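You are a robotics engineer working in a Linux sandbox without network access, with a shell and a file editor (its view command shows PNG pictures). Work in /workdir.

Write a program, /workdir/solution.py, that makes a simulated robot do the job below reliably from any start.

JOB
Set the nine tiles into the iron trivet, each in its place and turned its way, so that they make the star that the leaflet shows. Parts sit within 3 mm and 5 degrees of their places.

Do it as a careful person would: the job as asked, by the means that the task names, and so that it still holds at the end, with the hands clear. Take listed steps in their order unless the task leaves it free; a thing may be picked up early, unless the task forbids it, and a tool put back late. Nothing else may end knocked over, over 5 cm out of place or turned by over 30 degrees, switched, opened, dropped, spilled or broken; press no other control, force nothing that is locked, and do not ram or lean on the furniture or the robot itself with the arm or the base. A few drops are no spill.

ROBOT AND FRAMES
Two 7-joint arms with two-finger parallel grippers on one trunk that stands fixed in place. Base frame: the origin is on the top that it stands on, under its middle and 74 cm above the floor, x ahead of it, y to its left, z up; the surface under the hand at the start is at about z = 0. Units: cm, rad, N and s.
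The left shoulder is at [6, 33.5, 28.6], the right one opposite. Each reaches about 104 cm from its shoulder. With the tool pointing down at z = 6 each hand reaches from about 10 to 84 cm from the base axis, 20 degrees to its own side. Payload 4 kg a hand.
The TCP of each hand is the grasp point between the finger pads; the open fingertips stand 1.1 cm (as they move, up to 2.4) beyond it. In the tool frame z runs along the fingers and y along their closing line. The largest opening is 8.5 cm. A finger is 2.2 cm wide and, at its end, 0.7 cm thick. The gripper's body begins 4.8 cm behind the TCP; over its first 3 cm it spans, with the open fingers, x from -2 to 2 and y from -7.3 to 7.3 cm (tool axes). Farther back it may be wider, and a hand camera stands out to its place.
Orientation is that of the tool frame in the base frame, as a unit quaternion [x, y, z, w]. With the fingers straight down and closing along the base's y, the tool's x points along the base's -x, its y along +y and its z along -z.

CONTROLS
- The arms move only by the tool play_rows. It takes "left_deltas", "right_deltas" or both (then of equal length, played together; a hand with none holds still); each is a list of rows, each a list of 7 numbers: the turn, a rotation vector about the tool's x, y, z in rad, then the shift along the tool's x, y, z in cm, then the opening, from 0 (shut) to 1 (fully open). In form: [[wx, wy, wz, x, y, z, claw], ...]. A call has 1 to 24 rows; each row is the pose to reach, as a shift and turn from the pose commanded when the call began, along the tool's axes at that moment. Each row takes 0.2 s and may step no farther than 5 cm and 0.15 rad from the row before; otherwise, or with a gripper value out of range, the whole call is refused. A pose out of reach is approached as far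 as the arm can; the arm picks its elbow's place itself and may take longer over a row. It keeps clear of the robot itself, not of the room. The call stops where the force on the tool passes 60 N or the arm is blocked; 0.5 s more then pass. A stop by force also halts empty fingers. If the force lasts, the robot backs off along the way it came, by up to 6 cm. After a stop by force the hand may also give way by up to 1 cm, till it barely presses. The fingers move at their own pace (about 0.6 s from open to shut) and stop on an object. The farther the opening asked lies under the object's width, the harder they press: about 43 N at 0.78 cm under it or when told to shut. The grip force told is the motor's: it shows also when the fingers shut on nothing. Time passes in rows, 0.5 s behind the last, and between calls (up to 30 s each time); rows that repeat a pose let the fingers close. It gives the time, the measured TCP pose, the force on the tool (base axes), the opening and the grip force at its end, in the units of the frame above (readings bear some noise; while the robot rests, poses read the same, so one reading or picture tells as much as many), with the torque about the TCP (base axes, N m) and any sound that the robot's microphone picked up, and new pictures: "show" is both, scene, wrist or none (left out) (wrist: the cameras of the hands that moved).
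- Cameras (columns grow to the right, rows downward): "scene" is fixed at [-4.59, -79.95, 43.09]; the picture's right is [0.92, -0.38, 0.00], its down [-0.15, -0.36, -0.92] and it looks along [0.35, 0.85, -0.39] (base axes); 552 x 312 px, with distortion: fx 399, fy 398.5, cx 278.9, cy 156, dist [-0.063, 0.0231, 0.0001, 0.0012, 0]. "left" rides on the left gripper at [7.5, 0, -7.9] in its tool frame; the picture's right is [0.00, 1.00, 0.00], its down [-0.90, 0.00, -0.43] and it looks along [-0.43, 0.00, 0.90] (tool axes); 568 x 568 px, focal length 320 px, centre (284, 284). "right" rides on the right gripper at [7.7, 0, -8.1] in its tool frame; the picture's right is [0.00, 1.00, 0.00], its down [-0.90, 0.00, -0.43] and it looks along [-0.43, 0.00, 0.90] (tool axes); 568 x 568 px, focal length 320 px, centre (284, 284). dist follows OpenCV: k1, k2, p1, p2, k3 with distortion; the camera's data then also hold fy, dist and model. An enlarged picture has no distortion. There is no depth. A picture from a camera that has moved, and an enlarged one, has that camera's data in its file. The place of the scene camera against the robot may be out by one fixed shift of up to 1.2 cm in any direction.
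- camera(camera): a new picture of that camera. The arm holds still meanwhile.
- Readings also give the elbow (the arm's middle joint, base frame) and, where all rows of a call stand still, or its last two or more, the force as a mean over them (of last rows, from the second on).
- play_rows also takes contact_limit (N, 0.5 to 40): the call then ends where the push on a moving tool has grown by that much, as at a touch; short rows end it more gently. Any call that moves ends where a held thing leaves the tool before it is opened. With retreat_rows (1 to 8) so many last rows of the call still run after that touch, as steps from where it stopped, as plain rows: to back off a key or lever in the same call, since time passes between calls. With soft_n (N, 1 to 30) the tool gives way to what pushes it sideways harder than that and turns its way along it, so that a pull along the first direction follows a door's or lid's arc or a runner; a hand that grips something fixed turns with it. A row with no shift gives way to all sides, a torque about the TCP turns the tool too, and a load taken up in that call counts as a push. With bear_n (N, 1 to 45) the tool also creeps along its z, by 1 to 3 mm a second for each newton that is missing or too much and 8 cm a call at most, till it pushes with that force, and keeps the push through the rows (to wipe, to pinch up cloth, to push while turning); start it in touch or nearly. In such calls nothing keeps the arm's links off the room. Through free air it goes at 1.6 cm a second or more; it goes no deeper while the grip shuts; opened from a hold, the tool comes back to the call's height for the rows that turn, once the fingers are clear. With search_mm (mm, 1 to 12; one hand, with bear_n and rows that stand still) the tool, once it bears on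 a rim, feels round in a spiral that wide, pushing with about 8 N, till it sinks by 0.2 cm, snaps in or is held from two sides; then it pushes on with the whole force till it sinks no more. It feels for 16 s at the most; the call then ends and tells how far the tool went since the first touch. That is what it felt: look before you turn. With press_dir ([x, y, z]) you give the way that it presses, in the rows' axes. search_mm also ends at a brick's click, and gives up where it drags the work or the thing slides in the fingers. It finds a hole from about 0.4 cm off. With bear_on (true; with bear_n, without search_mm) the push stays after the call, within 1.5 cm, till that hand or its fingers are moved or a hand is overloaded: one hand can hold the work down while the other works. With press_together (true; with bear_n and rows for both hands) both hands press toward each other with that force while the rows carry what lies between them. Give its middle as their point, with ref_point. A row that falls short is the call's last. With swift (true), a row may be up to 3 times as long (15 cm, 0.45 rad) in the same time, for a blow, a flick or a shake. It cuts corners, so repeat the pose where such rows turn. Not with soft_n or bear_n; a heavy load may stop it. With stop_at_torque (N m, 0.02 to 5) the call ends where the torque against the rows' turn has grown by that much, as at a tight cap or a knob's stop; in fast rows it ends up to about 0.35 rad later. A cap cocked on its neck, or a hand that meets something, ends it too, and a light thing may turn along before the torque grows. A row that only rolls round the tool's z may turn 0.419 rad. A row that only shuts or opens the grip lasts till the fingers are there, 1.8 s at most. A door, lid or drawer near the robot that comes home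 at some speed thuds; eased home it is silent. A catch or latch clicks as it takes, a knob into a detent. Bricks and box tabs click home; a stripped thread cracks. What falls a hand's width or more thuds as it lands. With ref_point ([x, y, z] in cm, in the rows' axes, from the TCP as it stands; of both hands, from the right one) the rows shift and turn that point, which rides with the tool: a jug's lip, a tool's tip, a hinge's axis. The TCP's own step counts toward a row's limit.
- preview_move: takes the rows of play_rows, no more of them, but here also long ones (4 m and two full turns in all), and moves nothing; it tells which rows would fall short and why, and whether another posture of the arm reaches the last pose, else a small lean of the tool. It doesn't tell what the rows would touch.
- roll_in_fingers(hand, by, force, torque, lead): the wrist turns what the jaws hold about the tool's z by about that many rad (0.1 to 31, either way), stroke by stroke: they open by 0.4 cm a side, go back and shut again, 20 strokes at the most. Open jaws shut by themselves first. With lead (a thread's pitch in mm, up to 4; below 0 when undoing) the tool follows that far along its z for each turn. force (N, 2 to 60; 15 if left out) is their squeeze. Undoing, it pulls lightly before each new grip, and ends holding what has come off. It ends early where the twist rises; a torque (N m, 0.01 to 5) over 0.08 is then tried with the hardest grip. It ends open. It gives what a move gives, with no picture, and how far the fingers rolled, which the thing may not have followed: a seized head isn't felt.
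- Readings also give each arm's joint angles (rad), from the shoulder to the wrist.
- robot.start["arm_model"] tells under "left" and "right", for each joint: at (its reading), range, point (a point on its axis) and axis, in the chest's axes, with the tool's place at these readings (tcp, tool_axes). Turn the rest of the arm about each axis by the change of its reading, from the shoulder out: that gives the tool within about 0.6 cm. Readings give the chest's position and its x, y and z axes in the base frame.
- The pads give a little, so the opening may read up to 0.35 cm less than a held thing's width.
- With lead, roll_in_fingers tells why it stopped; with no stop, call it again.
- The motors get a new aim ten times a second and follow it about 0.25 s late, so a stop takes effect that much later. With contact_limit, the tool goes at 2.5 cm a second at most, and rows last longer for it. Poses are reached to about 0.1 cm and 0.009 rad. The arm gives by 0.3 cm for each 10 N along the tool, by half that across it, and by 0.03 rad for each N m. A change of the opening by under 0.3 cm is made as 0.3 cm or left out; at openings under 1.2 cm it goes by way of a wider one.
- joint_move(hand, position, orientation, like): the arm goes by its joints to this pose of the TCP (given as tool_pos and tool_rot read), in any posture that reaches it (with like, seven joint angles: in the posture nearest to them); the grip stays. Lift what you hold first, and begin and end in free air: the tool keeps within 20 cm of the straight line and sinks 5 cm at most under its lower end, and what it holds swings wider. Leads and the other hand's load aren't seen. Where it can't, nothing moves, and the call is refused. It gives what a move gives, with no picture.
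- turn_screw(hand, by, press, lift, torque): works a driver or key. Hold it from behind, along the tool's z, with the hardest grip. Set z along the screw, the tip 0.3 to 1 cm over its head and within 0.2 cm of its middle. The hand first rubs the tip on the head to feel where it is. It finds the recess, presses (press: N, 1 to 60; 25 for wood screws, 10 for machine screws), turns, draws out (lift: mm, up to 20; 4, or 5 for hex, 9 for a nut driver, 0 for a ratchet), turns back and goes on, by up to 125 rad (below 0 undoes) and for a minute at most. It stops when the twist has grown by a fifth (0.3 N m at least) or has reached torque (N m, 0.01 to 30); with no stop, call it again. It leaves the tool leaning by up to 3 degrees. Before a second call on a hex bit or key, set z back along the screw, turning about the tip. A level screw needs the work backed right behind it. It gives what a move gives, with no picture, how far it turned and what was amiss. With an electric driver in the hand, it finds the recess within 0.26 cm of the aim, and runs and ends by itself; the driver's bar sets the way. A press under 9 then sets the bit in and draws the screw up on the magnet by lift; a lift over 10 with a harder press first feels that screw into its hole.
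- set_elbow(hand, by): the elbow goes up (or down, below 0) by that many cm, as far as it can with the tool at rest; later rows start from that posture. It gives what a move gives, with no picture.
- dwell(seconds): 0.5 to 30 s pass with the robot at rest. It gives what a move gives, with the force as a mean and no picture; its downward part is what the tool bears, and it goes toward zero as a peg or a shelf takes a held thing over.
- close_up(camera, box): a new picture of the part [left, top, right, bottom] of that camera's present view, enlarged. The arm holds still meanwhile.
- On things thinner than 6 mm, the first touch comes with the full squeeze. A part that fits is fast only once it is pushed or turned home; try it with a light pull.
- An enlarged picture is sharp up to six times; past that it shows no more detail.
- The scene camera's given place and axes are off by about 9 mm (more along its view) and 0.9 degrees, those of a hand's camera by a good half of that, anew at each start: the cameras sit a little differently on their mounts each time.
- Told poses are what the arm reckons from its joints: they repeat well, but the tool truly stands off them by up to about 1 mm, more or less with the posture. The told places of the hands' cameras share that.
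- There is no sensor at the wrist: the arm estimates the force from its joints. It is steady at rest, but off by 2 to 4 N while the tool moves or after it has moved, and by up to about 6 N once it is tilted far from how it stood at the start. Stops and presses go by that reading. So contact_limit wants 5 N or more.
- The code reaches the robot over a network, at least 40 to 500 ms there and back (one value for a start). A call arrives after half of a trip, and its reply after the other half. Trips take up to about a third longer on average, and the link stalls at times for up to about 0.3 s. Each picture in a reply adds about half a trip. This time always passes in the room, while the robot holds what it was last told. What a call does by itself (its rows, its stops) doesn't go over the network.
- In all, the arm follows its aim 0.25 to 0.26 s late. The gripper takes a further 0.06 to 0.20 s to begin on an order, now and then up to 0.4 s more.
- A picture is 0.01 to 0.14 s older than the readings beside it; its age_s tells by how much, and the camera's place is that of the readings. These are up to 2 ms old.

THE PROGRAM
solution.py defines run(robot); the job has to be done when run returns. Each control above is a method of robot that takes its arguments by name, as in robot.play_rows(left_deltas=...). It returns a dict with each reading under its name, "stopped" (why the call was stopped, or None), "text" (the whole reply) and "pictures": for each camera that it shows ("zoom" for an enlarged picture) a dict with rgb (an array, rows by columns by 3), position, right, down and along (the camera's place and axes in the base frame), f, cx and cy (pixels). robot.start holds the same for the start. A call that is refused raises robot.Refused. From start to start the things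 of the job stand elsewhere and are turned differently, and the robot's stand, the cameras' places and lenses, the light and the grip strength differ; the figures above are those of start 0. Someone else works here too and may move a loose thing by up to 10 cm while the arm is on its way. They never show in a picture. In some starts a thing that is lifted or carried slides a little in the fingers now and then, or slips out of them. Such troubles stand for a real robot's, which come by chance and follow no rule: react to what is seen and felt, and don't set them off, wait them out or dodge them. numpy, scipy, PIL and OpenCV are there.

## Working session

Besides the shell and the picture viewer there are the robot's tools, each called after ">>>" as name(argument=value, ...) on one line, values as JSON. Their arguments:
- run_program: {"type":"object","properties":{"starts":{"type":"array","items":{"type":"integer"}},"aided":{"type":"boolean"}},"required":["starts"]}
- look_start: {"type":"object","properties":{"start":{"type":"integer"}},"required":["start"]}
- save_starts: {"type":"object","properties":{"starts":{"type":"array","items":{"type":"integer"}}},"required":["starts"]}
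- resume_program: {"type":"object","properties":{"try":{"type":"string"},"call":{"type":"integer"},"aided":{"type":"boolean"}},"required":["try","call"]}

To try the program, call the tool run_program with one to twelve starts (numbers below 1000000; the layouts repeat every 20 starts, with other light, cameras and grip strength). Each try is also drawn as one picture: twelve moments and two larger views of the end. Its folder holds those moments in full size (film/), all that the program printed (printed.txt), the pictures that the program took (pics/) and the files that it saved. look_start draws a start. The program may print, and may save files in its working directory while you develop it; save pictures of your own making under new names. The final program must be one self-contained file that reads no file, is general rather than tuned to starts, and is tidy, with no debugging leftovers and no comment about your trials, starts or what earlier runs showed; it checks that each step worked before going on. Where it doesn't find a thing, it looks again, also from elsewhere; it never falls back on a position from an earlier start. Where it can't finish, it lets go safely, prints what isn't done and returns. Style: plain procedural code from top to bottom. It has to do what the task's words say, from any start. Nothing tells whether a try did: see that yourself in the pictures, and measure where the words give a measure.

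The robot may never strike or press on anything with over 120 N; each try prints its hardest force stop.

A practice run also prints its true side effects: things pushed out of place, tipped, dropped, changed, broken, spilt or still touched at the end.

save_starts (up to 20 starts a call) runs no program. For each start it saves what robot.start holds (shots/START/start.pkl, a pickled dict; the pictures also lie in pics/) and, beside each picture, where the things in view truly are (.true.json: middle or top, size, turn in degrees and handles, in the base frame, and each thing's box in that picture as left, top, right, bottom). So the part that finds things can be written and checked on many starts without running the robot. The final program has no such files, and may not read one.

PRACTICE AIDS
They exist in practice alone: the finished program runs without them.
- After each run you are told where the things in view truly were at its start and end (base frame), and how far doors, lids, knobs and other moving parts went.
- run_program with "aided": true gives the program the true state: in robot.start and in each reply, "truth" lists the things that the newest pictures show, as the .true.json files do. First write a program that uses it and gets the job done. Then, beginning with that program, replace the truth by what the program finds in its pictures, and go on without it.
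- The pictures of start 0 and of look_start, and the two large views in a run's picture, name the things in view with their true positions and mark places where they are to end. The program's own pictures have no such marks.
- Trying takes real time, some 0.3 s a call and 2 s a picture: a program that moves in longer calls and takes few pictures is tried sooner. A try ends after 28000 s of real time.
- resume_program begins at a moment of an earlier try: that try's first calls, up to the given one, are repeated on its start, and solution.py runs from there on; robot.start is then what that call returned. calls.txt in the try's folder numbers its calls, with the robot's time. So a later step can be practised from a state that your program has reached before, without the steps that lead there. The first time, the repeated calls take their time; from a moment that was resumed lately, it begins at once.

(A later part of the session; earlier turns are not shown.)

```bash
cd /workdir/dev && cat p4_task.py
```

```text
# ---------------------------------------------------------------- looking round

def take_view(job, hand):
    reply = job["robot"].camera(camera=hand)
    job["reading"].update(reply)
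    return make_view(job, hand, reply["pictures"][hand])


def heading_of(view):
    return stance_of(view["tool"])[5]


def look_at(job, hand, spot, height, unlike=None):
    """A view of a spot on the table, from another side than a given view; None if out of reach."""
    park(job, other_hand(hand))
    raise_elbow(job, hand)
    now = winding(job, hand, job["aim"][hand])
    options = []
    for heading, ahead in itertools.product(np.arange(0, 2 * np.pi, np.pi / 8), (0, 6, 12)):
        back = (0.2 * height - 5 + ahead) * np.array([np.cos(heading), np.sin(heading)])
        tool = tool_pose([*(spot[:2] - back), height, 0, 0, heading])
        wound = winding(job, hand, tool)
        if (apart(tool, kept_in_reach(job, hand, tool))[0] < 0.1 and stretch(job, hand, tool) < FAR
                and room(job, hand, [tool]) > 1.5 and 0.3 < wound < 2 * np.pi - 0.3
                and (unlike is None or abs(wrap(heading - heading_of(unlike))) > 1.8)):
            options.append((abs(wound - now) + 0.5 * ahead, tool))
    for _, tool in sorted(options, key=lambda option: option[0])[:6]:
        if travel(job, hand, tool, max(height, 10)):
            return take_view(job, hand)
    return None


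def look_with_either(job, spot, height, unlike=None):
    """The same with the hand that reaches the spot best, or else with the other."""
    def awkward(hand):
        return abs(np.linalg.norm((spot - shoulder(job, hand))[:2]) - 36)

    for hand in sorted(job["hands"], key=awkward):
        if np.linalg.norm((spot - shoulder(job, hand))[:2]) < 75:
            view = look_at(job, hand, spot, height, unlike)
            if view:
                return view
    return None


def search_spots(job):
    """Spots that cover the table within reach, those near the trivet first."""
    middle = job["trivet"][:3, 3] if job["trivet"] is not None else np.array([30.0, 0, 0])
    spots = [np.array([x, y, 0.0]) for x in (20, 40, 60) for y in (-46, -23, 0, 23, 46)]
    return sorted(spots, key=lambda spot: np.linalg.norm(spot - middle))


def find_layout(job):
    """Finds the trivet, the leaflet and its star. Returns the views taken, of which the first
    two are each hand's overview from high above."""
    for hand in SIDES:
        raise_hand(job, hand, max(36 - job["aim"][hand][2, 3], 2))
    views = []
    for hand, side in SIDES.items():
        travel(job, hand, tool_pose([40, 15 * side, 43, 0, 0.08, 0]), 36)
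        views.append(take_view(job, hand))
    further = (look_with_either(job, spot, 34) for spot in search_spots(job) * 2)
    for view in itertools.chain(views[::-1], filter(None, further)):
        if not among(view, views):
            views.append(view)
        if job["trivet"] is None:
            job["trivet"] = find_trivet(job, view)
        if job["leaflet"] is None:
            job["leaflet"], job["star"] = find_leaflet(view) or (None, None)
        if job["trivet"] is not None and job["leaflet"] is not None:
            job["trivet"] = upright(squared_to(job["trivet"], job["leaflet"]))
            return views
    raise RuntimeError("the trivet or the leaflet can't be found")


def find_trivet_again(job):
    """Finds the trivet anew, wherever it has got to, and returns the view that shows it."""
    view = None
    looks = [(job["trivet"][:3, 3], height) for height in (17, 17, 28, 28)]
    for spot, height in looks + [(spot, 34) for spot in search_spots(job)]:
        view = look_with_either(job, spot, height, view)
        trivet = find_trivet(job, view) if view else None
        if trivet is not None:
            job["trivet"] = upright(trivet)
            return view
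    raise RuntimeError("the trivet can't be found again")


def calibrate(job, overview):
    """Learns how a hand's camera sits on its mount from three views of the trivet, and
    returns the views. The hand is left out of the job if they can't be had."""
    hand = overview["hand"]
    views, sightings = [], []
    view = overview
    for _ in range(7):
        trivet = find_trivet(job, view) if view else None
        if trivet is not None:
            job["trivet"] = upright(trivet)
            views.append(view)
            sightings.append(trivet)
            fit = fit_mount(views[-3:], sightings[-3:]) if len(views) > 2 else None
            if fit is not None:
                job["mount"][hand], job["trivet"] = fit
                return views
        elif view and view is not overview:
            find_trivet_again(job)
        view = look_at(job, hand, job["trivet"][:3, 3], 17, view)
    job["hands"].remove(hand)
    return []


def get_bearings(job):
    """Finds the trivet, the leaflet and the tiles, and corrects the cameras' poses."""
    views = find_layout(job)
    for overview in views[:2]:
        views += calibrate(job, overview)[1:]
    if not job["hands"]:
        raise RuntimeError("neither camera can be checked against the trivet")
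    views = [remounted(job, view) for view in views if view["hand"] in job["hands"]]
    for leaflet, star in filter(None, map(find_leaflet, views)):
        if star == job["star"]:
            job["leaflet"] = leaflet
            break
    for view in views:
        note_tiles(job, view)
    sides = [apply(inverse(job["trivet"]), tile["pose"][:3, 3])[1] for tile in job["tiles"]]
    emptier = -1 if np.sum(np.sign(sides)) >= 0 else 1
    search_tiles(job, [apply(job["trivet"], (3, way * 24, 0)) for way in (emptier, -emptier)])


# ---------------------------------------------------------------- keeping track of the tiles

def seat(job, step):
    """The pose of the tile that is set at this step."""
    place = (step[0] * SPACING, step[1] * SPACING, FLOOR + TILE_THICK)
    return job["trivet"] @ pose((0, 0, job["star"][step][1]), place)


def missing(job, colour):
    """How many tiles of a colour are neither set nor in the list of loose ones."""
    colours = [tile["colour"] for tile in job["tiles"]]
    colours += [job["star"][step][0] for step in job["done"]]
    return TILE_COUNT[colour] - colours.count(colour)


def among(thing, things):
    return any(other is thing for other in things)


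def forget(job, tile):
    job["tiles"] = [other for other in job["tiles"] if other is not tile]


def note_tiles(job, view):
    """Enters the loose tiles that a view shows in the list of tiles, and returns them."""
    seen = []
    for colour, frame in find_tiles(job, view):
        if any(apart(frame, seat(job, step))[0] < 1.3 for step in job["done"]):
            continue
        distance = np.linalg.norm(frame[:3, 3] - view["eye"][:3, 3])
        known = [tile for tile in job["tiles"] if tile["colour"] == colour
                 and apart(frame, tile["pose"])[0] < 2.5 and not among(tile, seen)]
        if known:
            tile = known[0]
            if colour == "yellow":
                frame = squared_to(frame, tile["pose"])
            shift, turn = apart(frame, tile["pose"])
            if distance < max(tile["seen from"], 18) or shift > 1.2 or turn > 0.35:
                tile.update({"pose": frame, "seen from": distance})
        else:
            tile = {"colour": colour, "pose": frame, "seen from": distance}
            job["tiles"].append(tile)
        seen.append(tile)
    for tile in job["tiles"]:
        if (missing(job, tile["colour"]) < 0 and in_sight(view, tile["pose"])
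                and not among(tile, seen)):
            forget(job, tile)
    return seen


def search_tiles(job, spots):
    """Looks at one spot after another, from two sides, for as long as a tile is missing."""
    for spot in spots:
        view = None
        for _ in range(2):
            if all(missing(job, colour) <= 0 for colour in TILE_COUNT):
                return
            view = look_with_either(job, spot, 20, view)
            if view:
                note_tiles(job, view)


# ---------------------------------------------------------------- choosing a grip

def grip_pose(side, lean):
    """The tool's pose in the frame of the tile that it holds."""
    depth = BITE - FINGER_HALF * abs(np.sin(lean))
    return (pose((0, 0, side * np.pi / 2)) @ pose((0, lean, 0), (0, 0, -depth))
            @ DOWNWARD @ pose(place=(0, 0, -TIP)))


def over(frame, grip, height):
    return shifted(frame @ grip, UP * height)


def goal_of(job, plan):
    return seat(job, plan["step"]) @ pose((0, 0, plan["quarters"] * np.pi / 2))


def fingertip_points(tool, opening):
    across = np.array([opening / 2, opening / 2 + FINGER_THICK])
    return apply(tool, list(itertools.product(np.linspace(-FINGER_HALF, FINGER_HALF, 5),
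                                              np.r_[across, -across], (TIP, TIP - 0.7))))


def finger_room(job, tile, tool, opening):
    """The gap between the open fingertips and the trivet or the other tiles."""
    points = fingertip_points(tool, opening)
    others = [other["pose"] for other in job["tiles"] if other is not tile]
    others += [seat(job, step) for step in job["done"]]
    gaps = [box_distance(other, *TILE_BOX, points).min() for other in others]
    return min(gaps + [box_distance(job["trivet"], *TRIVET_BOX, points).min() + 0.35])


def note_failure(job, plan):
    job["failures"].append(plan["tile"]["pose"] @ plan["grip"])


def grip_cost(job, plan):
    """How awkward a plan is; infinite if it can't be done."""
    hand, tile = plan["hand"], plan["tile"]
    take, put = tile["pose"] @ plan["grip"], goal_of(job, plan) @ plan["grip"]
    stretches = [stretch(job, hand, shifted(tool, UP * up))
                 for tool in (take, put) for up in (0, 4)]
    if min(stretches) < NEAR - 0.2 or max(stretches) > FAR:
        return np.inf
    gap = room(job, hand, [take, put])
    fingers = finger_room(job, tile, take, plan["opening"])
    if gap < 0.3 or fingers < 0.15:
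        return np.inf
    winds = np.array([winding(job, hand, tool) for tool in (job["aim"][hand], take, put)])
    failures = [apart(failed, take) for failed in job["failures"]]
    on_trivet = box_distance(job["trivet"], *TRIVET_BOX, tile["pose"][:3, 3]) < 2.5
    return (6 * abs(plan["lean"]) + 0.15 * max(max(stretches) - 55, 0) + max(2 - gap, 0)
            + 3 * max(0.7 - fingers, 0) + 1.0 * (plan["opening"] == NARROW)
            + 0.5 * (hand != job["busy hand"]) + 0.15 * abs(np.diff(winds)).sum()
            + 3 * np.maximum(abs(winds[1:] - np.pi) - 2.6, 0).sum() + 5 * (not on_trivet)
            + sum(1 + 3 * (turn < 0.8) for shift, turn in failures if shift < 2.5))


def choose_plan(job, hand, step, any_turn):
    """The easiest way for a hand to bring a tile to this step's pocket, or None."""
    other = other_hand(hand)
    job = {**job, "aim": {**job["aim"], other: parking_pose(job, other)}}
    colour = job["star"][step][0]
    in_the_way = [tile for tile in job["tiles"] if apart(tile["pose"], seat(job, step))[0] < 5.6]
    tiles = [tile for tile in job["tiles"] if tile["colour"] == colour
             and all(other is tile for other in in_the_way)]
    turns = range(4) if any_turn or colour == "yellow" else [0]
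    plans = []
    for tile, side, quarters, opening in itertools.product(tiles, range(4), turns, (WIDE, NARROW)):
        options = [{"tile": tile, "hand": hand, "step": step, "quarters": quarters, "lean": lean,
                    "opening": opening, "grip": grip_pose(side, lean)} for lean in LEANS]
        costed = ({**plan, "cost": grip_cost(job, plan)} for plan in options)
        plans += itertools.islice((plan for plan in costed if plan["cost"] < np.inf), 2)
    for plan in sorted(plans, key=lambda plan: plan["cost"])[:16]:
        take = over(plan["tile"]["pose"], plan["grip"], LOOK)
        put = over(goal_of(job, plan), plan["grip"], HOVER)
        path, joints = route(job, hand, joints_now(job, hand), job["aim"][hand], take, CROSS)
        if path and route(job, hand, joints, take, put, CROSS)[0]:
            return plan
    return None


def next_plan(job):
    """A plan for the first open step that can be done, or None. A tile that can't be turned
    its way in one grip goes into its pocket turned otherwise, to be taken anew there."""
    for hand in job["hands"]:
        raise_elbow(job, hand)
    for step, any_turn in itertools.product(STEPS, (False, True)):
        if step not in job["done"]:
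            plans = [choose_plan(job, hand, step, any_turn) for hand in job["hands"]]
            if any(plans):
                return min(filter(None, plans), key=lambda plan: plan["cost"])
    return None


# ---------------------------------------------------------------- setting a tile

def holding(job, hand):
    return (job["opening"][hand] == SQUEEZE
            and abs(job["reading"][hand + "_gripper_width"] - TILE) < 0.35)


def close_in(job, plan):
    """Brings the hand over the tile and measures it there. True if it is ready to be taken."""
    hand, tile = plan["hand"], plan["tile"]
    park(job, other_hand(hand))
    job["busy hand"] = hand
    job["opening"][hand] = plan["opening"]
    for _ in range(3):
        before = tile["pose"]
        if not approach(job, hand, over(before, plan["grip"], LOOK)):
            break
        if not among(tile, note_tiles(job, take_view(job, hand))):
            forget(job, tile)
            search_tiles(job, [before[:3, 3]])
            break
        if grip_cost(job, plan) > plan["cost"] + 2:
            return False
        shift, turn = apart(before, tile["pose"])
        if shift < 0.7 and turn < 0.08:
            return True
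    note_failure(job, plan)
    return False


def pick_up(job, plan):
    """Takes the measured tile by two sides and lifts it. True if the fingers closed on it."""
    hand, tile = plan["hand"], plan["tile"]
    take = tile["pose"] @ plan["grip"]
    above = tile["pose"] @ pose(place=(0, 0, 1.8)) @ plan["grip"]
    move_straight(job, hand, [above])
    move_straight(job, hand, [take], 0.5, guarded=True)
    if apart(tool_now(job, hand), take)[0] < 0.45:
        set_opening(job, hand, SQUEEZE)
        if holding(job, hand):
            forget(job, tile)
            move_straight(job, hand, [above, over(tile["pose"], plan["grip"], LOOK)], 1.0)
            return True
        set_opening(job, hand, plan["opening"])
    note_failure(job, plan)
    raise_hand(job, hand, LOOK + 1)
    return False


def line_up(job, plan):
    """Holds the tile just over its pocket; returns the tool pose that seats it, or None."""
    hand = plan["hand"]
    for _ in range(5):
        hover = over(goal_of(job, plan), inverse(plan["held"]), HOVER)
        if not (holding(job, hand) and approach(job, hand, hover) and holding(job, hand)):
            break
        view = take_view(job, hand)
        held = fit_held_tile(view, plan["tile"]["colour"], plan["held"])
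        plan["held"] = plan["held"] if held is None else held
        trivet = track_trivet(job, without_held_tile(view, plan["held"]))
        if trivet is not None:
            job["trivet"] = upright(trivet)
        elif not job["trivet found anew"]:
            break
        put = goal_of(job, plan) @ inverse(plan["held"])
        shift, turn = apart(view["tool"], shifted(put, UP * HOVER))
        if shift < 0.5 and turn < 0.05:
            return put
    return None


def put_in(job, plan):
    """Lowers the held tile into its pocket, trying a little to the side if it meets the rim.
    True if it went all the way down."""
    hand = plan["hand"]
    plan["held"] = inverse(plan["grip"])
    tried = []
    for _ in range(6):
        put = line_up(job, plan)
        if put is None:
            break
        closing = put[:3, 1] * (1, 1, 0)
        down = min(0.08, fingertip_points(put, TILE)[:, 2].min() - RIM - 0.05)
        choices = [shifted(put, ahead * np.cross(closing, UP) + aside * closing - down * UP)
                   for ahead, aside in NUDGES]
        put = min(choices, key=lambda choice: sum(apart(choice, old)[0] < 0.13 for old in tried))
        tried.append(put)
        move_straight(job, hand, [shifted(put, UP * 0.95)])
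        move_straight(job, hand, [put], 0.25, guarded=True)
        if tool_now(job, hand)[2, 3] < put[2, 3] + 0.3:
            return True
        raise_hand(job, hand, HOVER - 0.5)
    return False


def let_go(job, hand):
    """Opens the fingers a little, draws them off and returns the spot that they were over."""
    spot = apply(tool_now(job, hand), (0, 0, TIP))
    set_opening(job, hand, RELEASE)
    raise_hand(job, hand, LOOK + 0.5)
    return spot


def lower_to_touch(job, hand):
    tool = job["aim"][hand]
    move_straight(job, hand, [shifted(tool, UP * (2.2 - tool[2, 3]))], 0.4, guarded=True)


def check_seat(job, view, step):
    """Counts the step as done if its tile lies flat in its pocket, with more looks if need be."""
    for look in range(3):
        if look or view is None:
            view = look_with_either(job, seat(job, step)[:3, 3], 9 + 3 * look, view)
        if view is None:
            continue
        trivet = track_trivet(job, view, [step])
        if trivet is not None:
            job["trivet"] = upright(trivet)
        if is_seated(job, view, step):
            job["tiles"] = [tile for tile in job["tiles"]
                            if apart(tile["pose"], seat(job, step))[0] > 2.5]
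            job["done"].append(step)
            return
        if any(apart(tile["pose"], seat(job, step))[0] < 4 for tile in note_tiles(job, view)):
            return


def carry(job, plan):
    """Brings the held tile into its pocket, or else back to where it lay."""
    hand, tile = plan["hand"], plan["tile"]
    lowered = put_in(job, plan)
    job["trivet found anew"] = False
    if lowered:
        spot = let_go(job, hand)
        check_seat(job, take_view(job, hand), plan["step"])
    elif holding(job, hand):
        note_failure(job, plan)
        approach(job, hand, over(tile["pose"], plan["grip"], HOVER))
        lower_to_touch(job, hand)
        spot = let_go(job, hand)
        note_tiles(job, take_view(job, hand))
        find_trivet_again(job)
        job["trivet found anew"] = True
    else:
        print(f"A {tile['colour']} tile slipped out of the fingers and is looked for.")
        spot = let_go(job, hand)
        note_tiles(job, take_view(job, hand))
    if plan["step"] not in job["done"]:
        search_tiles(job, [spot])


def check_star(job):
    """Looks over the whole trivet, and opens the steps again whose tiles don't sit."""
    view = find_trivet_again(job)
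    for step in STEPS:
        if not is_seated(job, view, step):
            job["done"].remove(step)
            check_seat(job, None, step)


def set_tiles(job):
    spots, view = search_spots(job) * 2, None
    for _ in range(80):
        if len(job["done"]) == len(STEPS):
            check_star(job)
            if len(job["done"]) == len(STEPS):
                return
        plan = next_plan(job)
        if plan is not None:
            if close_in(job, plan) and pick_up(job, plan):
                carry(job, plan)
        elif spots:
            view = look_with_either(job, spots.pop(0), 22, view)
            if view:
                note_tiles(job, view)
        else:
            raise RuntimeError("the other tiles can't be found or can't be gripped")
    raise RuntimeError("the tiles don't stay in their pockets")


def run(robot):
    job = {"robot": robot, "reading": dict(robot.start), "arms": robot.start["arm_model"],
           "hands": list(SIDES), "busy hand": "right", "opening": dict.fromkeys(SIDES, WIDE),
           "mount": dict.fromkeys(SIDES, np.eye(4)), "leaflet": None, "star": None,
           "trivet": None, "trivet found anew": False, "tiles": [], "done": [], "failures": []}
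    job["aim"] = {hand: tool_now(job, hand) for hand in SIDES}
    try:
        get_bearings(job)
        set_tiles(job)
        print("All nine tiles sit in the trivet.")
    except (RuntimeError, robot.Refused) as trouble:
        print(f"Not finished: {trouble}. Tiles not set: {len(STEPS) - len(job['done'])}.")
    for hand in SIDES:
        if holding(job, hand):
            lower_to_touch(job, hand)
            let_go(job, hand)
        park(job, hand)
```

```bash
cd /workdir/dev && cat p2a.py && cat hooks.py
```

```text
# ---------------------------------------------------------------- pictures and edges

def make_view(job, hand, picture):
    told = np.eye(4)
    told[:3] = np.transpose([picture[key] for key in ("right", "down", "along", "position")])
    view = {"hand": hand, "told": told, "tool": tool_now(job, hand),
            "opening": job["reading"][hand + "_gripper_width"], "f": picture["f"],
            "centre": np.array([picture["cx"], picture["cy"]]) - 0.5,
            "rgb": cv2.GaussianBlur(picture["rgb"].astype(np.float32), (0, 0), 0.7)}
    return remounted(job, view)


def remounted(job, view):
    """The view with the camera's corrected pose and a mask of what the hand leaves clear."""
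    view = {**view, "eye": view["told"] @ job["mount"][view["hand"]]}
    view["clear"] = np.ones(view["rgb"].shape[:2], np.float32)
    inner = view["opening"] / 2 - 0.15
    parts = [((-1.2, inner, -2.6), (1.2, inner + 1.2, 2.3)),
             ((-1.7, inner - 0.3, -6.0), (1.7, inner + 2.6, -2.0)),
             ((-2.2, 0, -7.0), (2.2, 8.0, -4.9))]
    for (low, high), way in itertools.product(parts, (1, -1)):
        cover(view, view["clear"], apply(view["tool"], box_corners(low, high) * (1, way, 1)))
    return view


def project(view, points):
    local = apply(inverse(view["eye"]), points)
    return local[..., :2] / np.maximum(local[..., 2:], 0.5) * view["f"] + view["centre"]


def on_level(view, pixels, height):
    """The points at a height that are seen at these pixels."""
    flat = (np.asarray(pixels, float) - view["centre"]) / view["f"]
    rays = np.insert(flat, 2, 1, axis=-1) @ view["eye"][:3, :3].T
    eye = view["eye"][:3, 3]
    return eye + rays * (height - eye[2]) / np.minimum(rays[..., 2:], -0.1)


def cover(view, mask, points):
    """Clears the part of a mask that the hull of these points hides."""
    cv2.fillConvexPoly(mask, cv2.convexHull(np.int32(np.round(project(view, points)))), 0)


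def sample(image, pixels):
    flat = np.float32(pixels).reshape(-1, pixels.shape[-2], 2)
    values = cv2.remap(image, flat, None, cv2.INTER_LINEAR)
    return values.reshape(pixels.shape[:-1] + image.shape[2:])


def pieces(start, end, count, trim, tint=(0, 0, 0)):
    """Cuts an edge into rows of start, end and tint. Toward the edge's left, the sum of
    red, green and blue weighted by the tint must rise; with no tint, any change counts."""
    start, end = np.array(start, float), np.array(end, float)
    spare = (end - start) * trim / np.linalg.norm(end - start)
    cuts = np.linspace(start + spare, end - spare, count + 1)
    return [np.array([first, second, tint]) for first, second in zip(cuts, cuts[1:])]


def edge_profiles(view, frame, edges, reach):
    """How strong an edge shows at each half pixel across these pieces, and which are in sight."""
    ends = project(view, apply(frame, edges[:, :2]))
    along = ends[:, 1] - ends[:, 0]
    normals = along[:, ::-1] * (1, -1) / (np.linalg.norm(along, axis=1, keepdims=True) + 1e-9)
    offsets = np.arange(-reach, reach + 0.1, 0.5)
    middles = ends[:, None, 0] + along[:, None] * np.linspace(0.06, 0.94, 8)[:, None]
    across = np.arange(-reach - 1, reach + 1.1, 0.5)
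    grid = middles[:, None] + across[:, None, None] * normals[:, None, None]
    colours = sample(view["rgb"], grid).mean(2)
    colours = (colours / (colours.max((1, 2), keepdims=True) + 12)) ** 1.4
    clear = sample(view["clear"], grid).min(2) > 0.99
    slope = colours[:, 4:] - colours[:, :-4]
    tints = edges[:, None, 2]
    strength = np.where(tints.any(-1), np.sum(slope * tints, -1), np.linalg.norm(slope, axis=-1))
    strength *= clear[:, 4:] & clear[:, :-4]
    return ends.mean(1), normals, offsets, strength, clear[:, abs(across) < 2.1].all(1)


def find_edges(view, frame, edges, reach):
    """For each piece: its middle, the line on which the picture shows it, and a weight."""
    middles, normals, offsets, strength, seen = edge_profiles(view, frame, edges, reach + 1)
    before, here, after = strength[:, :-2], strength[:, 1:-1], strength[:, 2:]
    peaks = here * ((here > before) & (here >= after) & (before * after != 0))
    best = np.argmax(peaks * np.exp(-(offsets[1:-1] / reach) ** 2), axis=1)
    before, here, after, peak = (values[np.arange(len(edges)), best]
                                 for values in (before, here, after, peaks))
    bend = np.maximum(2 * here - before - after, 1e-6)
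    offset = offsets[best + 1] + 0.25 * (after - before) / bend
    return {"points": edges[:, :2].mean(1), "normals": normals, "seen": seen,
            "levels": np.sum(middles * normals, 1) + offset,
            "weights": np.clip((peak - 0.015) / 0.1, 0, 1) * seen}


def edge_misses(view, frame, found):
    pixels = project(view, apply(frame, found["points"]))
    return np.sum(pixels * found["normals"], 1) - found["levels"]


def solve(misses, weights, spreads, values, slack):
    """Robust least squares for values that are expected within their spreads of zero."""
    for _ in range(3):
        now = misses(values)
        slopes = np.transpose([(misses(values + step) - now) / 1e-4
                               for step in 1e-4 * np.eye(len(values))])
        weighted = slopes.T * weights / (1 + (now / slack) ** 2) / 0.8 ** 2
        values = values - np.linalg.solve(weighted @ slopes + np.diag(1 / np.square(spreads)),
                                          weighted @ now + values / np.square(spreads))
    return values


def fit_edges(view, guess, spreads, stages):
    """Refines a pose till the model's edges lie on the picture's, and tells which pieces agree.
    The spreads say how far it may be turned about and shifted along its own axes; each stage
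    names the pieces to use and how many pixels away they are looked for."""
    def moved(values):
        return guess @ pose(values[:3], values[3:])

    values = np.zeros(6)
    for edges, reach in stages:
        found = find_edges(view, moved(values), edges, reach)
        values = solve(lambda trial: edge_misses(view, moved(trial), found), found["weights"],
                       spreads, values, reach / 3)
    found["agree"] = (abs(edge_misses(view, moved(values), found)) < 1.2) & (found["weights"] > 0.2)
    return moved(values), found


def agreement(found):
    """The share of the edges found that lie where the model has them."""
    return np.sum(found["agree"] * found["weights"]) / (np.sum(found["weights"]) + 1e-6)


def square_edges(middle, side, height, count, trim, tint):
    """The pieces of a level square's four sides, with its inside to their left."""
    corners = np.c_[middle + SQUARE * side / 2, np.full(4, height)]
    return np.array([piece for first, second in zip(corners, np.roll(corners, -1, axis=0))
                     for piece in pieces(first, second, count, trim, tint)])


def faces_camera(view, frame, edges):
    """For level pieces, whether the camera stands on their outer side."""
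    along = edges[:, 1] - edges[:, 0]
    toward = apply(inverse(frame), view["eye"][:3, 3]) - edges[:, 0]
    return np.cross(along, toward)[:, 2] < 0


# ---------------------------------------------------------------- seeing the trivet

def trivet_outline(view, trivet):
    """The trivet's outline against the table: top edges, and lower ones on the camera's side."""
    edges = square_edges((0, 0), TRIVET, RIM, 8, 0.5, DARKER)
    edges[faces_camera(view, trivet, edges), :2, 2] = FEET
    return edges


def trivet_details(view, trivet, filled):
    """The trivet's sharp edges: its top outline, its empty pockets and the tiles in the others."""
    outline = square_edges((0, 0), TRIVET, RIM, 8, 0.5, DARKER)
    edges = [outline[~faces_camera(view, trivet, outline)]]
    for step in STEPS:
        middle = np.array(step) * SPACING
        if step in filled:
            top = square_edges(middle, TILE, FLOOR + TILE_THICK, 2, 0.5, LIGHTER)
            edges.append(top[~faces_camera(view, trivet, top)])
        else:
            edges.append(square_edges(middle, POCKET, RIM, 2, 0.5, np.multiply(DARKER, 0.4)))
    return np.concatenate(edges)


def trivet_guesses(view):
    """Poses at which a dark square frame of the trivet's size stands out from the table."""
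    line = np.arange(-44, 44.1, 0.4)
    middle = on_level(view, view["centre"], RIM)
    ground = middle + np.dstack([*np.meshgrid(line, line), np.zeros((len(line), len(line)))])
    pixels = project(view, ground)
    clear = np.float32(sample(view["clear"], pixels) > 0.99)
    red = sample(view["rgb"], pixels)[..., 0]
    light = np.clip(np.log((red + 5) / np.percentile(red[clear > 0], 80)), -1.1, -0.3) * clear
    x, y = np.meshgrid(*[line[abs(line) < 17]] * 2)
    guesses = []
    for yaw in np.radians(np.arange(0, 90, 5)):
        out = np.maximum(abs(x * np.cos(yaw) + y * np.sin(yaw)),
                         abs(y * np.cos(yaw) - x * np.sin(yaw))) - TRIVET / 2
        means = []
        for band in (np.float32(abs(out - 0.9) < 0.6), np.float32(abs(out + 0.8) < 0.6)):
            share = cv2.filter2D(clear, -1, band / band.sum(), borderType=cv2.BORDER_CONSTANT)
            total = cv2.filter2D(light, -1, band / band.sum(), borderType=cv2.BORDER_CONSTANT)
            means.append(total / np.maximum(share, 0.01))
        score = (means[0] - means[1]) * np.clip(share / 0.3 - 1.5, 0, 1)
        row, column = np.unravel_index(np.argmax(score), score.shape)
        guesses.append((score[row, column], pose((0, 0, yaw), (*ground[row, column, :2], 0))))
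    return [frame for _, frame in sorted(guesses, key=lambda guess: -guess[0])[:3]]


def outline_shows(view, trivet):
    """For each side of the trivet, how many pieces are in sight, and how many of these have
    dark iron inside them and the light table outside."""
    middles = trivet_outline(view, trivet)[:, :2].mean(1)
    inner, outer = (project(view, apply(trivet, middles * (by, by, 1))) for by in (0.95, 1.07))
    seen = (sample(view["clear"], inner) > 0.99) & (sample(view["clear"], outer) > 0.99)
    shown = sample(view["rgb"], outer)[:, 0] > 1.35 * sample(view["rgb"], inner)[:, 0] + 6
    return seen.reshape(4, -1).sum(1), (seen & shown).reshape(4, -1).sum(1)


def find_trivet(job, view):
    """The trivet's pose from a view of most of its outline, or None."""
    for guess, reach in itertools.product(trivet_guesses(view), (12, 30)):
        if job["trivet"] is not None:
            guess = squared_to(guess, job["trivet"])
        outline, details = trivet_outline(view, guess), trivet_details(view, guess, job["done"])
        stages = [(outline, reach), (outline, 12), (outline, 8), (details, 4), (details, 3)]
        trivet, found = fit_edges(view, guess, (0.02, 0.02, 0.1, 1.5, 1.5, 1.0), stages)
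        seen, shown = outline_shows(view, trivet)
        if (np.sort(shown)[1] >= 3 and shown.sum() >= max(16, 0.7 * seen.sum())
                and agreement(found) > 0.7 and tilt_of(trivet) < 0.07):
            return trivet
    return None


def track_trivet(job, view, just_set=()):
    """The trivet's pose in a close view, or None if it isn't about where it was."""
    details = trivet_details(view, job["trivet"], [*job["done"], *just_set])
    trivet, found = fit_edges(view, job["trivet"], (0.004, 0.004, 0.012, 0.15, 0.15, 0.1),
                              [(details, reach) for reach in (9, 6, 4, 3)])
    found = find_edges(view, trivet, details, 6)
    found["agree"] = (abs(edge_misses(view, trivet, found)) < 3.5) & (found["weights"] > 0.2)
    lengthwise = abs(details[:, 1, 0] - details[:, 0, 0]) > 0.1
    fits = all(found["agree"][way].sum() >= 0.5 * found["seen"][way].sum()
               for way in (lengthwise, ~lengthwise))
    near = apart(trivet, job["trivet"])[0] < 0.6
    return trivet if fits and near and found["agree"].sum() >= 5 else None


def fit_mount(views, sightings):
    """The correction of a camera's told pose, and the trivet's pose, that explain where these
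    views show the empty trivet; None if there are none that do."""
    def unpack(values):
        return (pose(values[:3], values[3:6]),
                upright(sightings[-1]) @ pose((0, 0, values[6]), (*values[7:], 0)))

    def misses(values):
        mount, trivet = unpack(values)
        return np.concatenate([edge_misses({**view, "eye": view["told"] @ mount}, trivet, found)
                               for view, found in zip(views, founds)])

    frames = [squared_to(frame, sightings[-1]) for frame in sightings]
    founds = [find_edges(view, frame, trivet_details(view, frame, []), 3)
              for view, frame in zip(views, frames)]
    weights = np.concatenate([found["weights"] for found in founds])
    values = np.zeros(9)
    for slack in (20, 4, 1):
        values = solve(misses, weights, (0.01, 0.01, 0.01, 0.5, 0.5, 1.0, 0.1, 2, 2), values, slack)
    if np.average(abs(misses(values)) < 1.5, weights=weights) < 0.8:
        return None
    return unpack(values)




# ================= development hooks =================
import pickle as _pickle, sys as _sys, time as _time, traceback as _tb, copy as _copy
import builtins as _b
_DBG=open('dbg.txt','w')
def print(*a,**k):
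    _b.print(*a,**k,file=_DBG); _DBG.flush()
    if a and isinstance(a[0],str) and not a[0].startswith((' ','PLAN','STEP')) or (a and 'FAIL' in str(a[0])): _b.print(*a,**k)
np.set_printoptions(precision=2,suppress=True,linewidth=200)
_LOG=[]; _PLAN={}
_make_view=make_view
def make_view(job,hand,picture):
    names=[]; f=_sys._getframe(1)
    while f and len(names)<6: names.append(f.f_code.co_name); f=f.f_back
    names=[n for n in names if n not in ('take_view','look_with_either')]
    p=dict(picture); p['rgb']=cv2.imencode('.png',p['rgb'])[1]
    st={k:_copy.deepcopy(v) for k,v in job.items() if k not in ('robot','reading')}
    st['reading']={k:v for k,v in job['reading'].items() if k not in ('pictures','text','arm_model')}
    _LOG.append(dict(tag=names,hand=hand,pic=p,truth=job['reading'].get('truth'),job=st,plan=_copy.deepcopy(_PLAN.get('plan')),step=(_PLAN.get('plan') or {}).get('step')))
    print('  view',len(_LOG)-1,hand,names[:2],'t',job['reading']['t'],stance_of(tool_now(job,hand)),'tiles',len(job['tiles']),'done',len(job['done']))
    return _make_view(job,hand,picture)
_next=next_plan
def next_plan(job):
    t0=_time.process_time(); p=_next(job); _PLAN['plan']=p
    if p: print('PLAN',p['step'],p['tile']['colour'],p['tile']['pose'][:3,3],'tilt %.0f'%np.degrees(tilt_of(p['tile']['pose'])),p['hand'],'q',p['quarters'],'lean',p['lean'],p['opening'],'cost %.1f'%p['cost'],'cpu %.1f'%(_time.process_time()-t0))
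    else: print('PLANFAIL none',[(t['colour'],t['pose'][:3,3]) for t in job['tiles']])
    return p
_play=play
def play(job,hand,path,guarded=False):
    if job['opening'][hand]==SQUEEZE and max(t[2,3] for t in path)>9: print('  HIGHFAIL carry',max(t[2,3] for t in path))
    ok=_play(job,hand,path,guarded); r=job['reading']
    if not ok or guarded: print('  play' if ok else '  PLAYFAIL',_sys._getframe(2).f_code.co_name,hand,'guarded' if guarded else '',tool_now(job,hand)[:3,3],'err',(tool_now(job,hand)-path[-1])[:3,3],'F',r[hand+'_wrist_force'],'w',r[hand+'_gripper_width'],'q',r[hand+'_joint angles'],'t',r['t'],(r['stopped'] or '')[:60], '' if ok or r['stopped'] else r['text'][:300])
    return ok
_travel=travel
def travel(job,hand,goal,*a):
    ok=_travel(job,hand,goal,*a)
    if not ok: print('  TRAVELFAIL',hand,_sys._getframe(1).f_code.co_name,stance_of(job['aim'][hand]),stance_of(goal),joints_now(job,hand))
    return ok
_elbow=raise_elbow
def raise_elbow(job,hand):
    q,t,T=joints_now(job,hand),job['reading']['t'],tool_now(job,hand); _elbow(job,hand)
    if job['reading']['t']!=t: print('  elbow',hand,q,'->',joints_now(job,hand),'dt %.1f'%(job['reading']['t']-t),'moved',np.array(apart(T,tool_now(job,hand))),job['reading']['stopped'])
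def _watch(name,show):
    f=globals()[name]
    def w(*a,**k):
        r=f(*a,**k); bad=r is None or r is False
        print('  '+name+('FAIL' if bad else ''),'view',len(_LOG)-1,r if bad else show(r,*a)); return r
    globals()[name]=w
_watch('find_trivet',lambda r,*a:(r[:3,3],round(np.degrees(yaw_of(r)),1)))
_watch('track_trivet',lambda r,job,*a:((r-job['trivet'])[:3,3],round(np.degrees(wrap(yaw_of(r)-yaw_of(job['trivet']))),1)))
_watch('fit_mount',lambda r,*a:(r[0][:3,3],np.degrees(turn_of(r[0])),r[1][:2,3],round(np.degrees(yaw_of(r[1])),1)))
_watch('fit_held_tile',lambda r,v,c,h:((r-h)[:3,3],np.degrees(turn_of(r@inverse(h)))))
_watch('find_leaflet',lambda r,*a:(r[0][:2,3],round(np.degrees(yaw_of(r[0])),1)))
_seated=is_seated
def is_seated(job,v,step):
    r=_seated(job,v,step); print('  is_seated'+('' if r or _sys._getframe(1).f_code.co_name=='check_star' else 'FAIL'),'view',len(_LOG)-1,step,r); return r
_watch('close_in',lambda r,job,plan:(plan['tile']['pose'][:3,3],round(np.degrees(tilt_of(plan['tile']['pose'])),1)))
_watch('pick_up',lambda r,*a:'')
_run=run
def run(robot):
    try: _run(robot)
    finally:
        _pickle.dump(_LOG,open('log.pkl','wb')); print('cpu %.0f'%_time.process_time(),'views',len(_LOG))
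```

```bash
cd /workdir/dev && cat p2b.py && cat t_tv.py && cat vlib.py logs.py; ls /workdir/runs | tail -20
```

```text
# ---------------------------------------------------------------- seeing tiles

def hue(rgb, colour):
    """How much of a colour there is, whatever the brightness."""
    return np.log(rgb + 10) @ np.float32(HUES[colour])


def patches(view, colour):
    """The outlines of the patches of a colour, taken at several strengths."""
    strength = cv2.GaussianBlur(hue(view["rgb"], colour), (0, 0), 0.8)
    for level in HUE_LEVELS[colour]:
        mask = np.uint8((strength > level) & (view["clear"] > 0))
        mask = cv2.morphologyEx(mask, cv2.MORPH_OPEN, np.ones((3, 3), np.uint8))
        for contour in cv2.findContours(mask, cv2.RETR_LIST, cv2.CHAIN_APPROX_SIMPLE)[0]:
            if cv2.contourArea(contour, oriented=True) < -30:
                yield contour[:, 0]


def coloured_part(colour):
    corners = SQUARE if colour == "yellow" else SQUARE[[0, 1, 3]]
    return np.c_[corners * FACE / 2, np.zeros(len(corners))]


def tile_edges(colour, white_tint=(0, 0, 0)):
    """The pieces of the edges round a tile's coloured part, and then round its white part."""
    if colour == "yellow":
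        return square_edges((0, 0), FACE, 0, 4, 0.5, TINTS[colour])
    corner, left, right = coloured_part(colour)
    sides = [(corner, left, TINTS[colour]), (right, corner, TINTS[colour]),
             (left, right, (0, -1, 0)), (left, -corner, white_tint), (-corner, right, white_tint)]
    return np.concatenate([pieces(start, end, 4, 0.5, tint) for start, end, tint in sides])


def tile_guess(view, colour, patch):
    """The pose of a level tile on a board whose coloured part is this patch, or None."""
    outline = np.float32(on_level(view, patch, BOARD + TILE_THICK)[:, :2])
    model = coloured_part(colour)
    area = cv2.contourArea(outline)
    if not 0.4 < area / cv2.contourArea(np.float32(model[:, :2])) < 1.9:
        return None
    if colour == "yellow":
        corners = cv2.boxPoints(cv2.minAreaRect(outline))
    else:
        first = outline[np.argmax(np.linalg.norm(outline - outline.mean(0), axis=1))]
        second = outline[np.argmax(np.linalg.norm(outline - first, axis=1))]
        third = outline[np.argmax(abs((outline - first) @ ((second - first)[::-1] * (1, -1))))]
        corners = np.array([first, second, third])
    size = cv2.contourArea(corners, oriented=True)
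    if not 0.6 * abs(size) < area < 1.5 * abs(size):
        return None
    corners = corners[::int(np.sign(size))] @ (1, 1j)
    corners = np.roll(corners, -np.argmax(abs(np.roll(corners, 1) - np.roll(corners, -1))))
    turn, middle = np.polyfit(model @ (1, 1j, 0), corners, 1)
    return pose((0, 0, np.angle(turn)), (middle.real, middle.imag, BOARD + TILE_THICK))


def fit_tile(view, colour, edges, guess, spreads):
    """A tile's pose from a guess and how well it fits, which is 0 if the tile isn't there."""
    scale = view["f"] / np.linalg.norm(guess[:3, 3] - view["eye"][:3, 3])
    reach = max(round(0.6 * scale), 5)
    coloured = edges[:4 * len(coloured_part(colour))]
    best = (guess, 0)
    for first in ([(coloured, reach), (coloured, reach // 2)], [(edges, max(reach // 2, 4))]):
        frame, found = fit_edges(view, guess, spreads, first + [(edges, 4), (edges, 3)])
        sides = found["agree"][:len(coloured)].reshape(-1, 4).sum(1)
        quality = np.mean(found["weights"] ** 0.5 / (1 + edge_misses(view, frame, found) ** 2))
        if (quality > max(best[1], 0.5) and sides.min() > 0 and found["agree"].mean() > 0.55
                and has_colours(view, colour, frame)):
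            best = (frame, quality)
    return best


def has_colours(view, colour, frame):
    """Whether the picture shows a tile's colour where the pose has it, and only there."""
    corners = coloured_part(colour)
    inside = corners.mean(0) + 0.6 * (corners - corners.mean(0))
    outside = 1.45 * corners if colour == "yellow" else -inside
    inner, outer = (sample(view["rgb"], project(view, apply(frame, points)))
                    for points in (inside, outside))
    strength = np.median(hue(inner, colour))
    return (strength > max(HUE_LEVELS[colour][0], np.median(hue(outer, colour)) + 0.12)
            and (colour != "red" or np.median(hue(inner, "blue")) < 0))


def on_leaflet(job, view, point):
    """Whether the line of sight to a point passes through the leaflet."""
    eye, end = apply(inverse(sheet_of(job["leaflet"])), [view["eye"][:3, 3], point])
    share = eye[2] / (eye[2] - end[2])
    up, across, _ = eye + share * (end - eye)
    return (0 < share < 1.2 and abs(across) < LEAFLET_WIDTH / 2
            and 0 < up * np.cos(LEAFLET_LEAN) < LEAFLET_HEIGHT)


def measure_tile(view, colour, guess):
    """The pose of a lying tile near a guess and how well it fits. A level pose is preferred."""
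    level, edges = pose((0, 0, yaw_of(guess)), guess[:3, 3]), tile_edges(colour)
    flat, flat_fit = fit_tile(view, colour, edges, level, (0.002, 0.002, 0.3, 2, 2, 0.5))
    tilted, tilted_fit = fit_tile(view, colour, edges, guess, (0.15, 0.15, 0.3, 2, 2, 0.5))
    return (flat, 1.1 * flat_fit) if 1.1 * flat_fit >= tilted_fit else (tilted, tilted_fit)


def find_tiles(job, view):
    """The colours and poses of the tiles that a view shows."""
    guesses = [(tile["colour"], tile["pose"]) for tile in job["tiles"]]
    guesses += [(colour, tile_guess(view, colour, patch))
                for colour in TILE_COUNT for patch in patches(view, colour)]
    fits = []
    for colour, guess in guesses:
        if guess is None or not in_sight(view, guess) or on_leaflet(job, view, guess[:3, 3]):
            continue
        frame, quality = measure_tile(view, colour, guess)
        if quality > 0.64 and 0.8 < frame[2, 3] < 5 and tilt_of(frame) < 0.8:
            fits.append((quality, colour, frame))
    tiles = []
    for _, colour, frame in sorted(fits, key=lambda fit: -fit[0]):
        if all(apart(frame, other)[0] > 2.5 for _, other in tiles):
            tiles.append((colour, frame))
    return tiles


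def in_sight(view, frame):
    """Whether a tile at this pose would show with most of its top face."""
    corners = apply(frame, coloured_part("yellow") * 0.7)
    return sample(view["clear"], project(view, corners)).min() > 0.99


def fit_held_tile(view, colour, held):
    """The held tile's pose in the tool frame, or None. It may have slid between the pads."""
    view = {**view, "clear": np.ones_like(view["clear"])}
    rounded_base = square_edges((0, 0), TILE - 0.1, 0.08 - TILE_THICK, 4, 0.5, LIGHTER)
    edges = np.concatenate([tile_edges(colour, LIGHTER),
                            rounded_base[faces_camera(view, view["tool"] @ held, rounded_base)]])
    closing = abs(held[1, :3]) > 0.5
    slides = [(0, 0, 0.1)] + list(itertools.product((0, 0.8, -0.8), (0, 0.6), [1]))
    fits = []
    for aside, out, loose in slides:
        spreads = (*np.where(closing, 0.15 * loose, 0.015), *np.where(closing, 0.2, 0.8 * loose))
        guess = view["tool"] @ shifted(held, (aside, 0, out))
        frame, quality = fit_tile(view, colour, edges, guess, spreads)
        fits.append((quality * (1 - 0.02 * loose), frame))
    quality, frame = max(fits, key=lambda fit: fit[0])
    return inverse(view["tool"]) @ frame if quality > 0 else None


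def without_held_tile(view, held):
    view = {**view, "clear": view["clear"].copy()}
    cover(view, view["clear"], apply(view["tool"] @ held, box_corners(*TILE_BOX) * 1.04))
    return view


def is_seated(job, view, step):
    """Whether this step's tile lies flat on the floor of its pocket; None if it doesn't show."""
    goal = seat(job, step)
    frame, quality = measure_tile(view, job["star"][step][0], goal)
    if quality < 0.64:
        return None
    off = inverse(goal) @ frame
    return bool(np.linalg.norm(off[:2, 3]) < 0.3 and abs(off[2, 3]) < 0.35
                and tilt_of(off) < 0.07 and abs(yaw_of(off)) < 0.06)


# ---------------------------------------------------------------- reading the leaflet

def on_print(points):
    """Points given on the trivet, as they lie in the leaflet's print of it."""
    flat = np.insert(np.asarray(points, float)[..., :2], 2, 0, axis=-1)
    return apply(sheet_of(np.eye(4)), flat * PRINT / TRIVET + PRINT_PLACE)


def leaflet_guesses(view):
    """Poses of the leaflet that put the print's dark grid round a yellow patch."""
    cells = on_print(np.array(STEPS)[:, None] * SPACING + SQUARE * TILE / 4).reshape(-1, 3)
    grid = on_print([(x * SPACING / 2 * 0.98, y * SPACING / 2 * 0.98) for x in range(-3, 4)
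                     for y in range(-3, 4) if x % 2 or y % 2])
    middle = on_print((0, 0))
    turns = np.array([pose((0, 0, yaw))[:3, :3] for yaw in np.radians(np.arange(0, 360, 4))])
    turned = [(points - middle) @ turns.transpose(0, 2, 1) for points in (cells, grid)]
    light = np.log(view["rgb"].max(2) + 10)
    guesses = []
    for patch in patches(view, "yellow"):
        outline = np.float32(on_level(view, patch, middle[2]))
        if 0.7 < cv2.contourArea(outline[:, :2].copy()) < 12:
            place = (outline.min(0) + outline.max(0)) / 2
            bright, dark = (sample(light, project(view, place + points)) for points in turned)
            scores = np.percentile(bright, 25, axis=1) - np.percentile(dark, 75, axis=1)
            for index in np.nonzero((scores > 0.2) & (scores >= np.roll(scores, 1))
                                    & (scores >= np.roll(scores, -1)))[0]:
                frame = pose(place=place - turns[index] @ middle)
                frame[:3, :3] = turns[index]
                guesses.append((scores[index], frame))
    return [frame for _, frame in sorted(guesses, key=lambda guess: -guess[0])[:12]]


def read_star(view, leaflet):
    """For each pocket the colour and the turn of the tile that the print shows in it."""
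    toward_sides = (SQUARE + np.roll(SQUARE, 1, axis=0)) * 0.15 * TILE
    star = {}
    for step in STEPS:
        spots = on_print(np.array(step) * SPACING + toward_sides)
        rgb = sample(view["rgb"], project(view, apply(leaflet, spots)))
        corner = np.argmin(rgb[:, 1] + np.roll(rgb[:, 1], -1))
        coloured, white = np.split(np.roll(rgb, -corner, axis=0), 2)
        bluer = hue(coloured, "blue")[:, None] - hue(white, "blue")
        if hue(rgb, "yellow").min() > 0.3:
            star[step] = ("yellow", 0)
        elif white[:, 1].min() > 1.25 * coloured[:, 1].max() and abs(bluer).min() > 0.12:
            star[step] = ("blue" if bluer.mean() > 0 else "red", corner * np.pi / 2)
        else:
            star[step] = (None, 0)
    return star


def find_leaflet(view):
    """The leaflet's pose and the star that it shows, or None."""
    border = square_edges((0, 0), TRIVET, 0, 4, 1.0, DARKER)
    border[:, :2] = on_print(border[:, :2])
    foot = pieces((0.1, LEAFLET_WIDTH / 2, 0.2), (0.1, -LEAFLET_WIDTH / 2, 0.2), 12, 1, (-1, 0, 1))
    edges = np.concatenate([border, foot])
    for guess in leaflet_guesses(view):
        leaflet, found = fit_edges(view, guess, (0.01, 0.01, 0.15, 1.5, 1.5, 1.0),
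                                   [(border, 4), (edges, 10), (edges, 5), (edges, 3)])
        star = read_star(view, leaflet)
        colours = [colour for colour, _ in star.values()]
        if (found["agree"][:len(border)].sum() >= 10 and found["agree"][len(border):].sum() >= 3
                and all(colours.count(colour) == TILE_COUNT[colour] for colour in TILE_COUNT)):
            return upright(leaflet), star
    return None


from vlib import *
rows=[]
for d in sorted(glob.glob('/workdir/runs/0[01][0-9]_start*')):
    if not glob.glob(d+'/log.pkl') or d.split('/')[-1][:3]<'009': continue
    L=load(d); T=L[-1]['job']['trivet']
    for i,e in enumerate(L):
        tag=e['tag']
        if not (tag[0]=='find_layout' or 'calibrate' in tag[:2] or 'find_trivet_again' in tag[:2]): continue
        job,v=jview(e); job['trivet']=T; job.setdefault('done',[])
        t=find_trivet(job,v)
        if t is None or apart(upright(t),T)[0]>3: print('bad',d[-12:],i,tag[:2],None if t is None else t[:3,3]); continue
        det=trivet_details(v,t,job['done']); f=find_edges(v,t,det,3); ag=(abs(edge_misses(v,t,f))<1.2)&(f['weights']>.2)
        mid=trivet_outline(v,t)[:,:2].mean(1); px=project(v,apply(t,mid*(.95,.95,1))); s=sample(v['clear'],px)>.99; h=hue(sample(v['rgb'],px)[s],'blue')
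        rows.append((ag.sum()/f['seen'].sum(),agreement({**f,'agree':ag}),np.median(h),np.percentile(h,10),np.median(sample(v['rgb'],px)[s][:,0]),len(job['done']),tag[0]=='find_layout'))
rows=np.array(rows); print(len(rows)); print(np.percentile(rows,[0,1,5,50,95,100],axis=0))
print(rows[np.argsort(rows[:,0])[:8]])
import sys,os; sys.path.insert(0,'/workdir/dev')
from logs import *
np.set_printoptions(precision=2,suppress=True,linewidth=200)
GAMMA=float(os.environ.get('G',1))
for _f in ('p1_head','p2a','p2b','p2c','p3_motion','p4_task'):
    _p=f'/workdir/dev/{_f}.py'
    if os.path.exists(_p): exec(compile(open(_p).read(),_p,'exec'))
if os.environ.get('X'): exec(os.environ['X'])
def jview(e,mount=None):
    job=dict(e['job']); job['mount']=mount or {h:np.eye(4) for h in SIDES}
    return job,make_view(job,e['hand'],pic(e))
def true_trivet(L):
    for e in L:
        for t in e['truth'] or []:
            if t['name']=='iron trivet': return pose((0,0,np.radians(t['yaw']+90)),(*t['centre'][:2],0))
def draw(view,items,scale=2,mask=True):
    im=np.clip(view['rgb'],0,255).astype(np.uint8)
    im=cv2.resize(im,None,fx=scale,fy=scale,interpolation=cv2.INTER_CUBIC)
    if mask:
        cs,_=cv2.findContours(cv2.resize(np.uint8(view['clear']>0.5),None,fx=scale,fy=scale),cv2.RETR_LIST,cv2.CHAIN_APPROX_SIMPLE); cv2.drawContours(im,cs,-1,(255,0,255),1)
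    for frame,edges,ok in items:
        P=(project(view,apply(frame,edges[:,:2]))+.5)*scale-.5
        for k,(a,b) in enumerate(P):
            cv2.line(im,tuple(np.int32(a*16)),tuple(np.int32((a*.2+b*.8)*16)),(0,255,0) if ok is None or ok[k] else (0,200,255),1,cv2.LINE_AA,4)
    return im
_B={}
def true_tiles(truth):
    out=[]
    _B.update({t['name']:t for t in truth if 'board' in t['name']})
    for t in truth:
        if not t['name'].endswith(' tile'): continue
        c=np.array(t['centre']); T=pose((0,0,np.radians(t['yaw']+180)))
        if t['tilt']>3 and _B and c[2]<1.75:
            b=min(_B.values(),key=lambda b:np.linalg.norm(c-b['centre'])); B=pose((0,0,np.radians(b['yaw'])),b['centre'])
            l=apply(inverse(B),c)[:2]; k=np.argmax(abs(l)-np.array(b['size'][:2])/2); d=B[:3,k]*np.sign(l[k])
            T=pose(np.cross(UP,d)*np.radians(t['tilt']))@T
        T[:3,3]=c+T[:3,2]*.75
        if t['tilt']<1 and abs(c[2]-1.6)<.01: T[2,3]=2.3
        if t['tilt']<1 and abs(c[2]-1.9)<.01: T[2,3]=2.6
        out.append(dict(colour={'ce':'yellow','st':'red','co':'blue'}[t['name'][:2]],pose=T,centre=c,tilt=t['tilt']))
    return out
import pickle,glob,cv2,numpy as np
def runs(pat='0[01][9012]_start*'):
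    out={}
    for d in sorted(glob.glob('/workdir/runs/'+pat)):
        if glob.glob(d+'/log.pkl') and d.split('/')[-1][:3]>='009': out[int(d.split('start')[-1])]=d
    return dict(sorted(out.items()))
def load(d):
    L=pickle.load(open(d+'/log.pkl','rb'))
    return L
def pic(e):
    p=dict(e['pic']); p['rgb']=cv2.imdecode(p['rgb'],1); return p
def sheet(ims,cols,size,name='/workdir/tmp/a.png'):
    ims=[cv2.resize(i,(size,int(size*i.shape[0]/i.shape[1])),interpolation=cv2.INTER_AREA) for i in ims]
    while len(ims)%cols: ims.append(np.zeros_like(ims[0]))
    cv2.imwrite(name,np.vstack([np.hstack(ims[i:i+cols]) for i in range(0,len(ims),cols)])[...,::-1])
017_start29
017_start31
017_start34
017_start36
017_start37
017_start38
017_start39
017_start55
018_start140
018_start141
018_start142
018_start143
018_start144
018_start145
018_start146
018_start147
018_start148
018_start149
018_start150
018_start151
```

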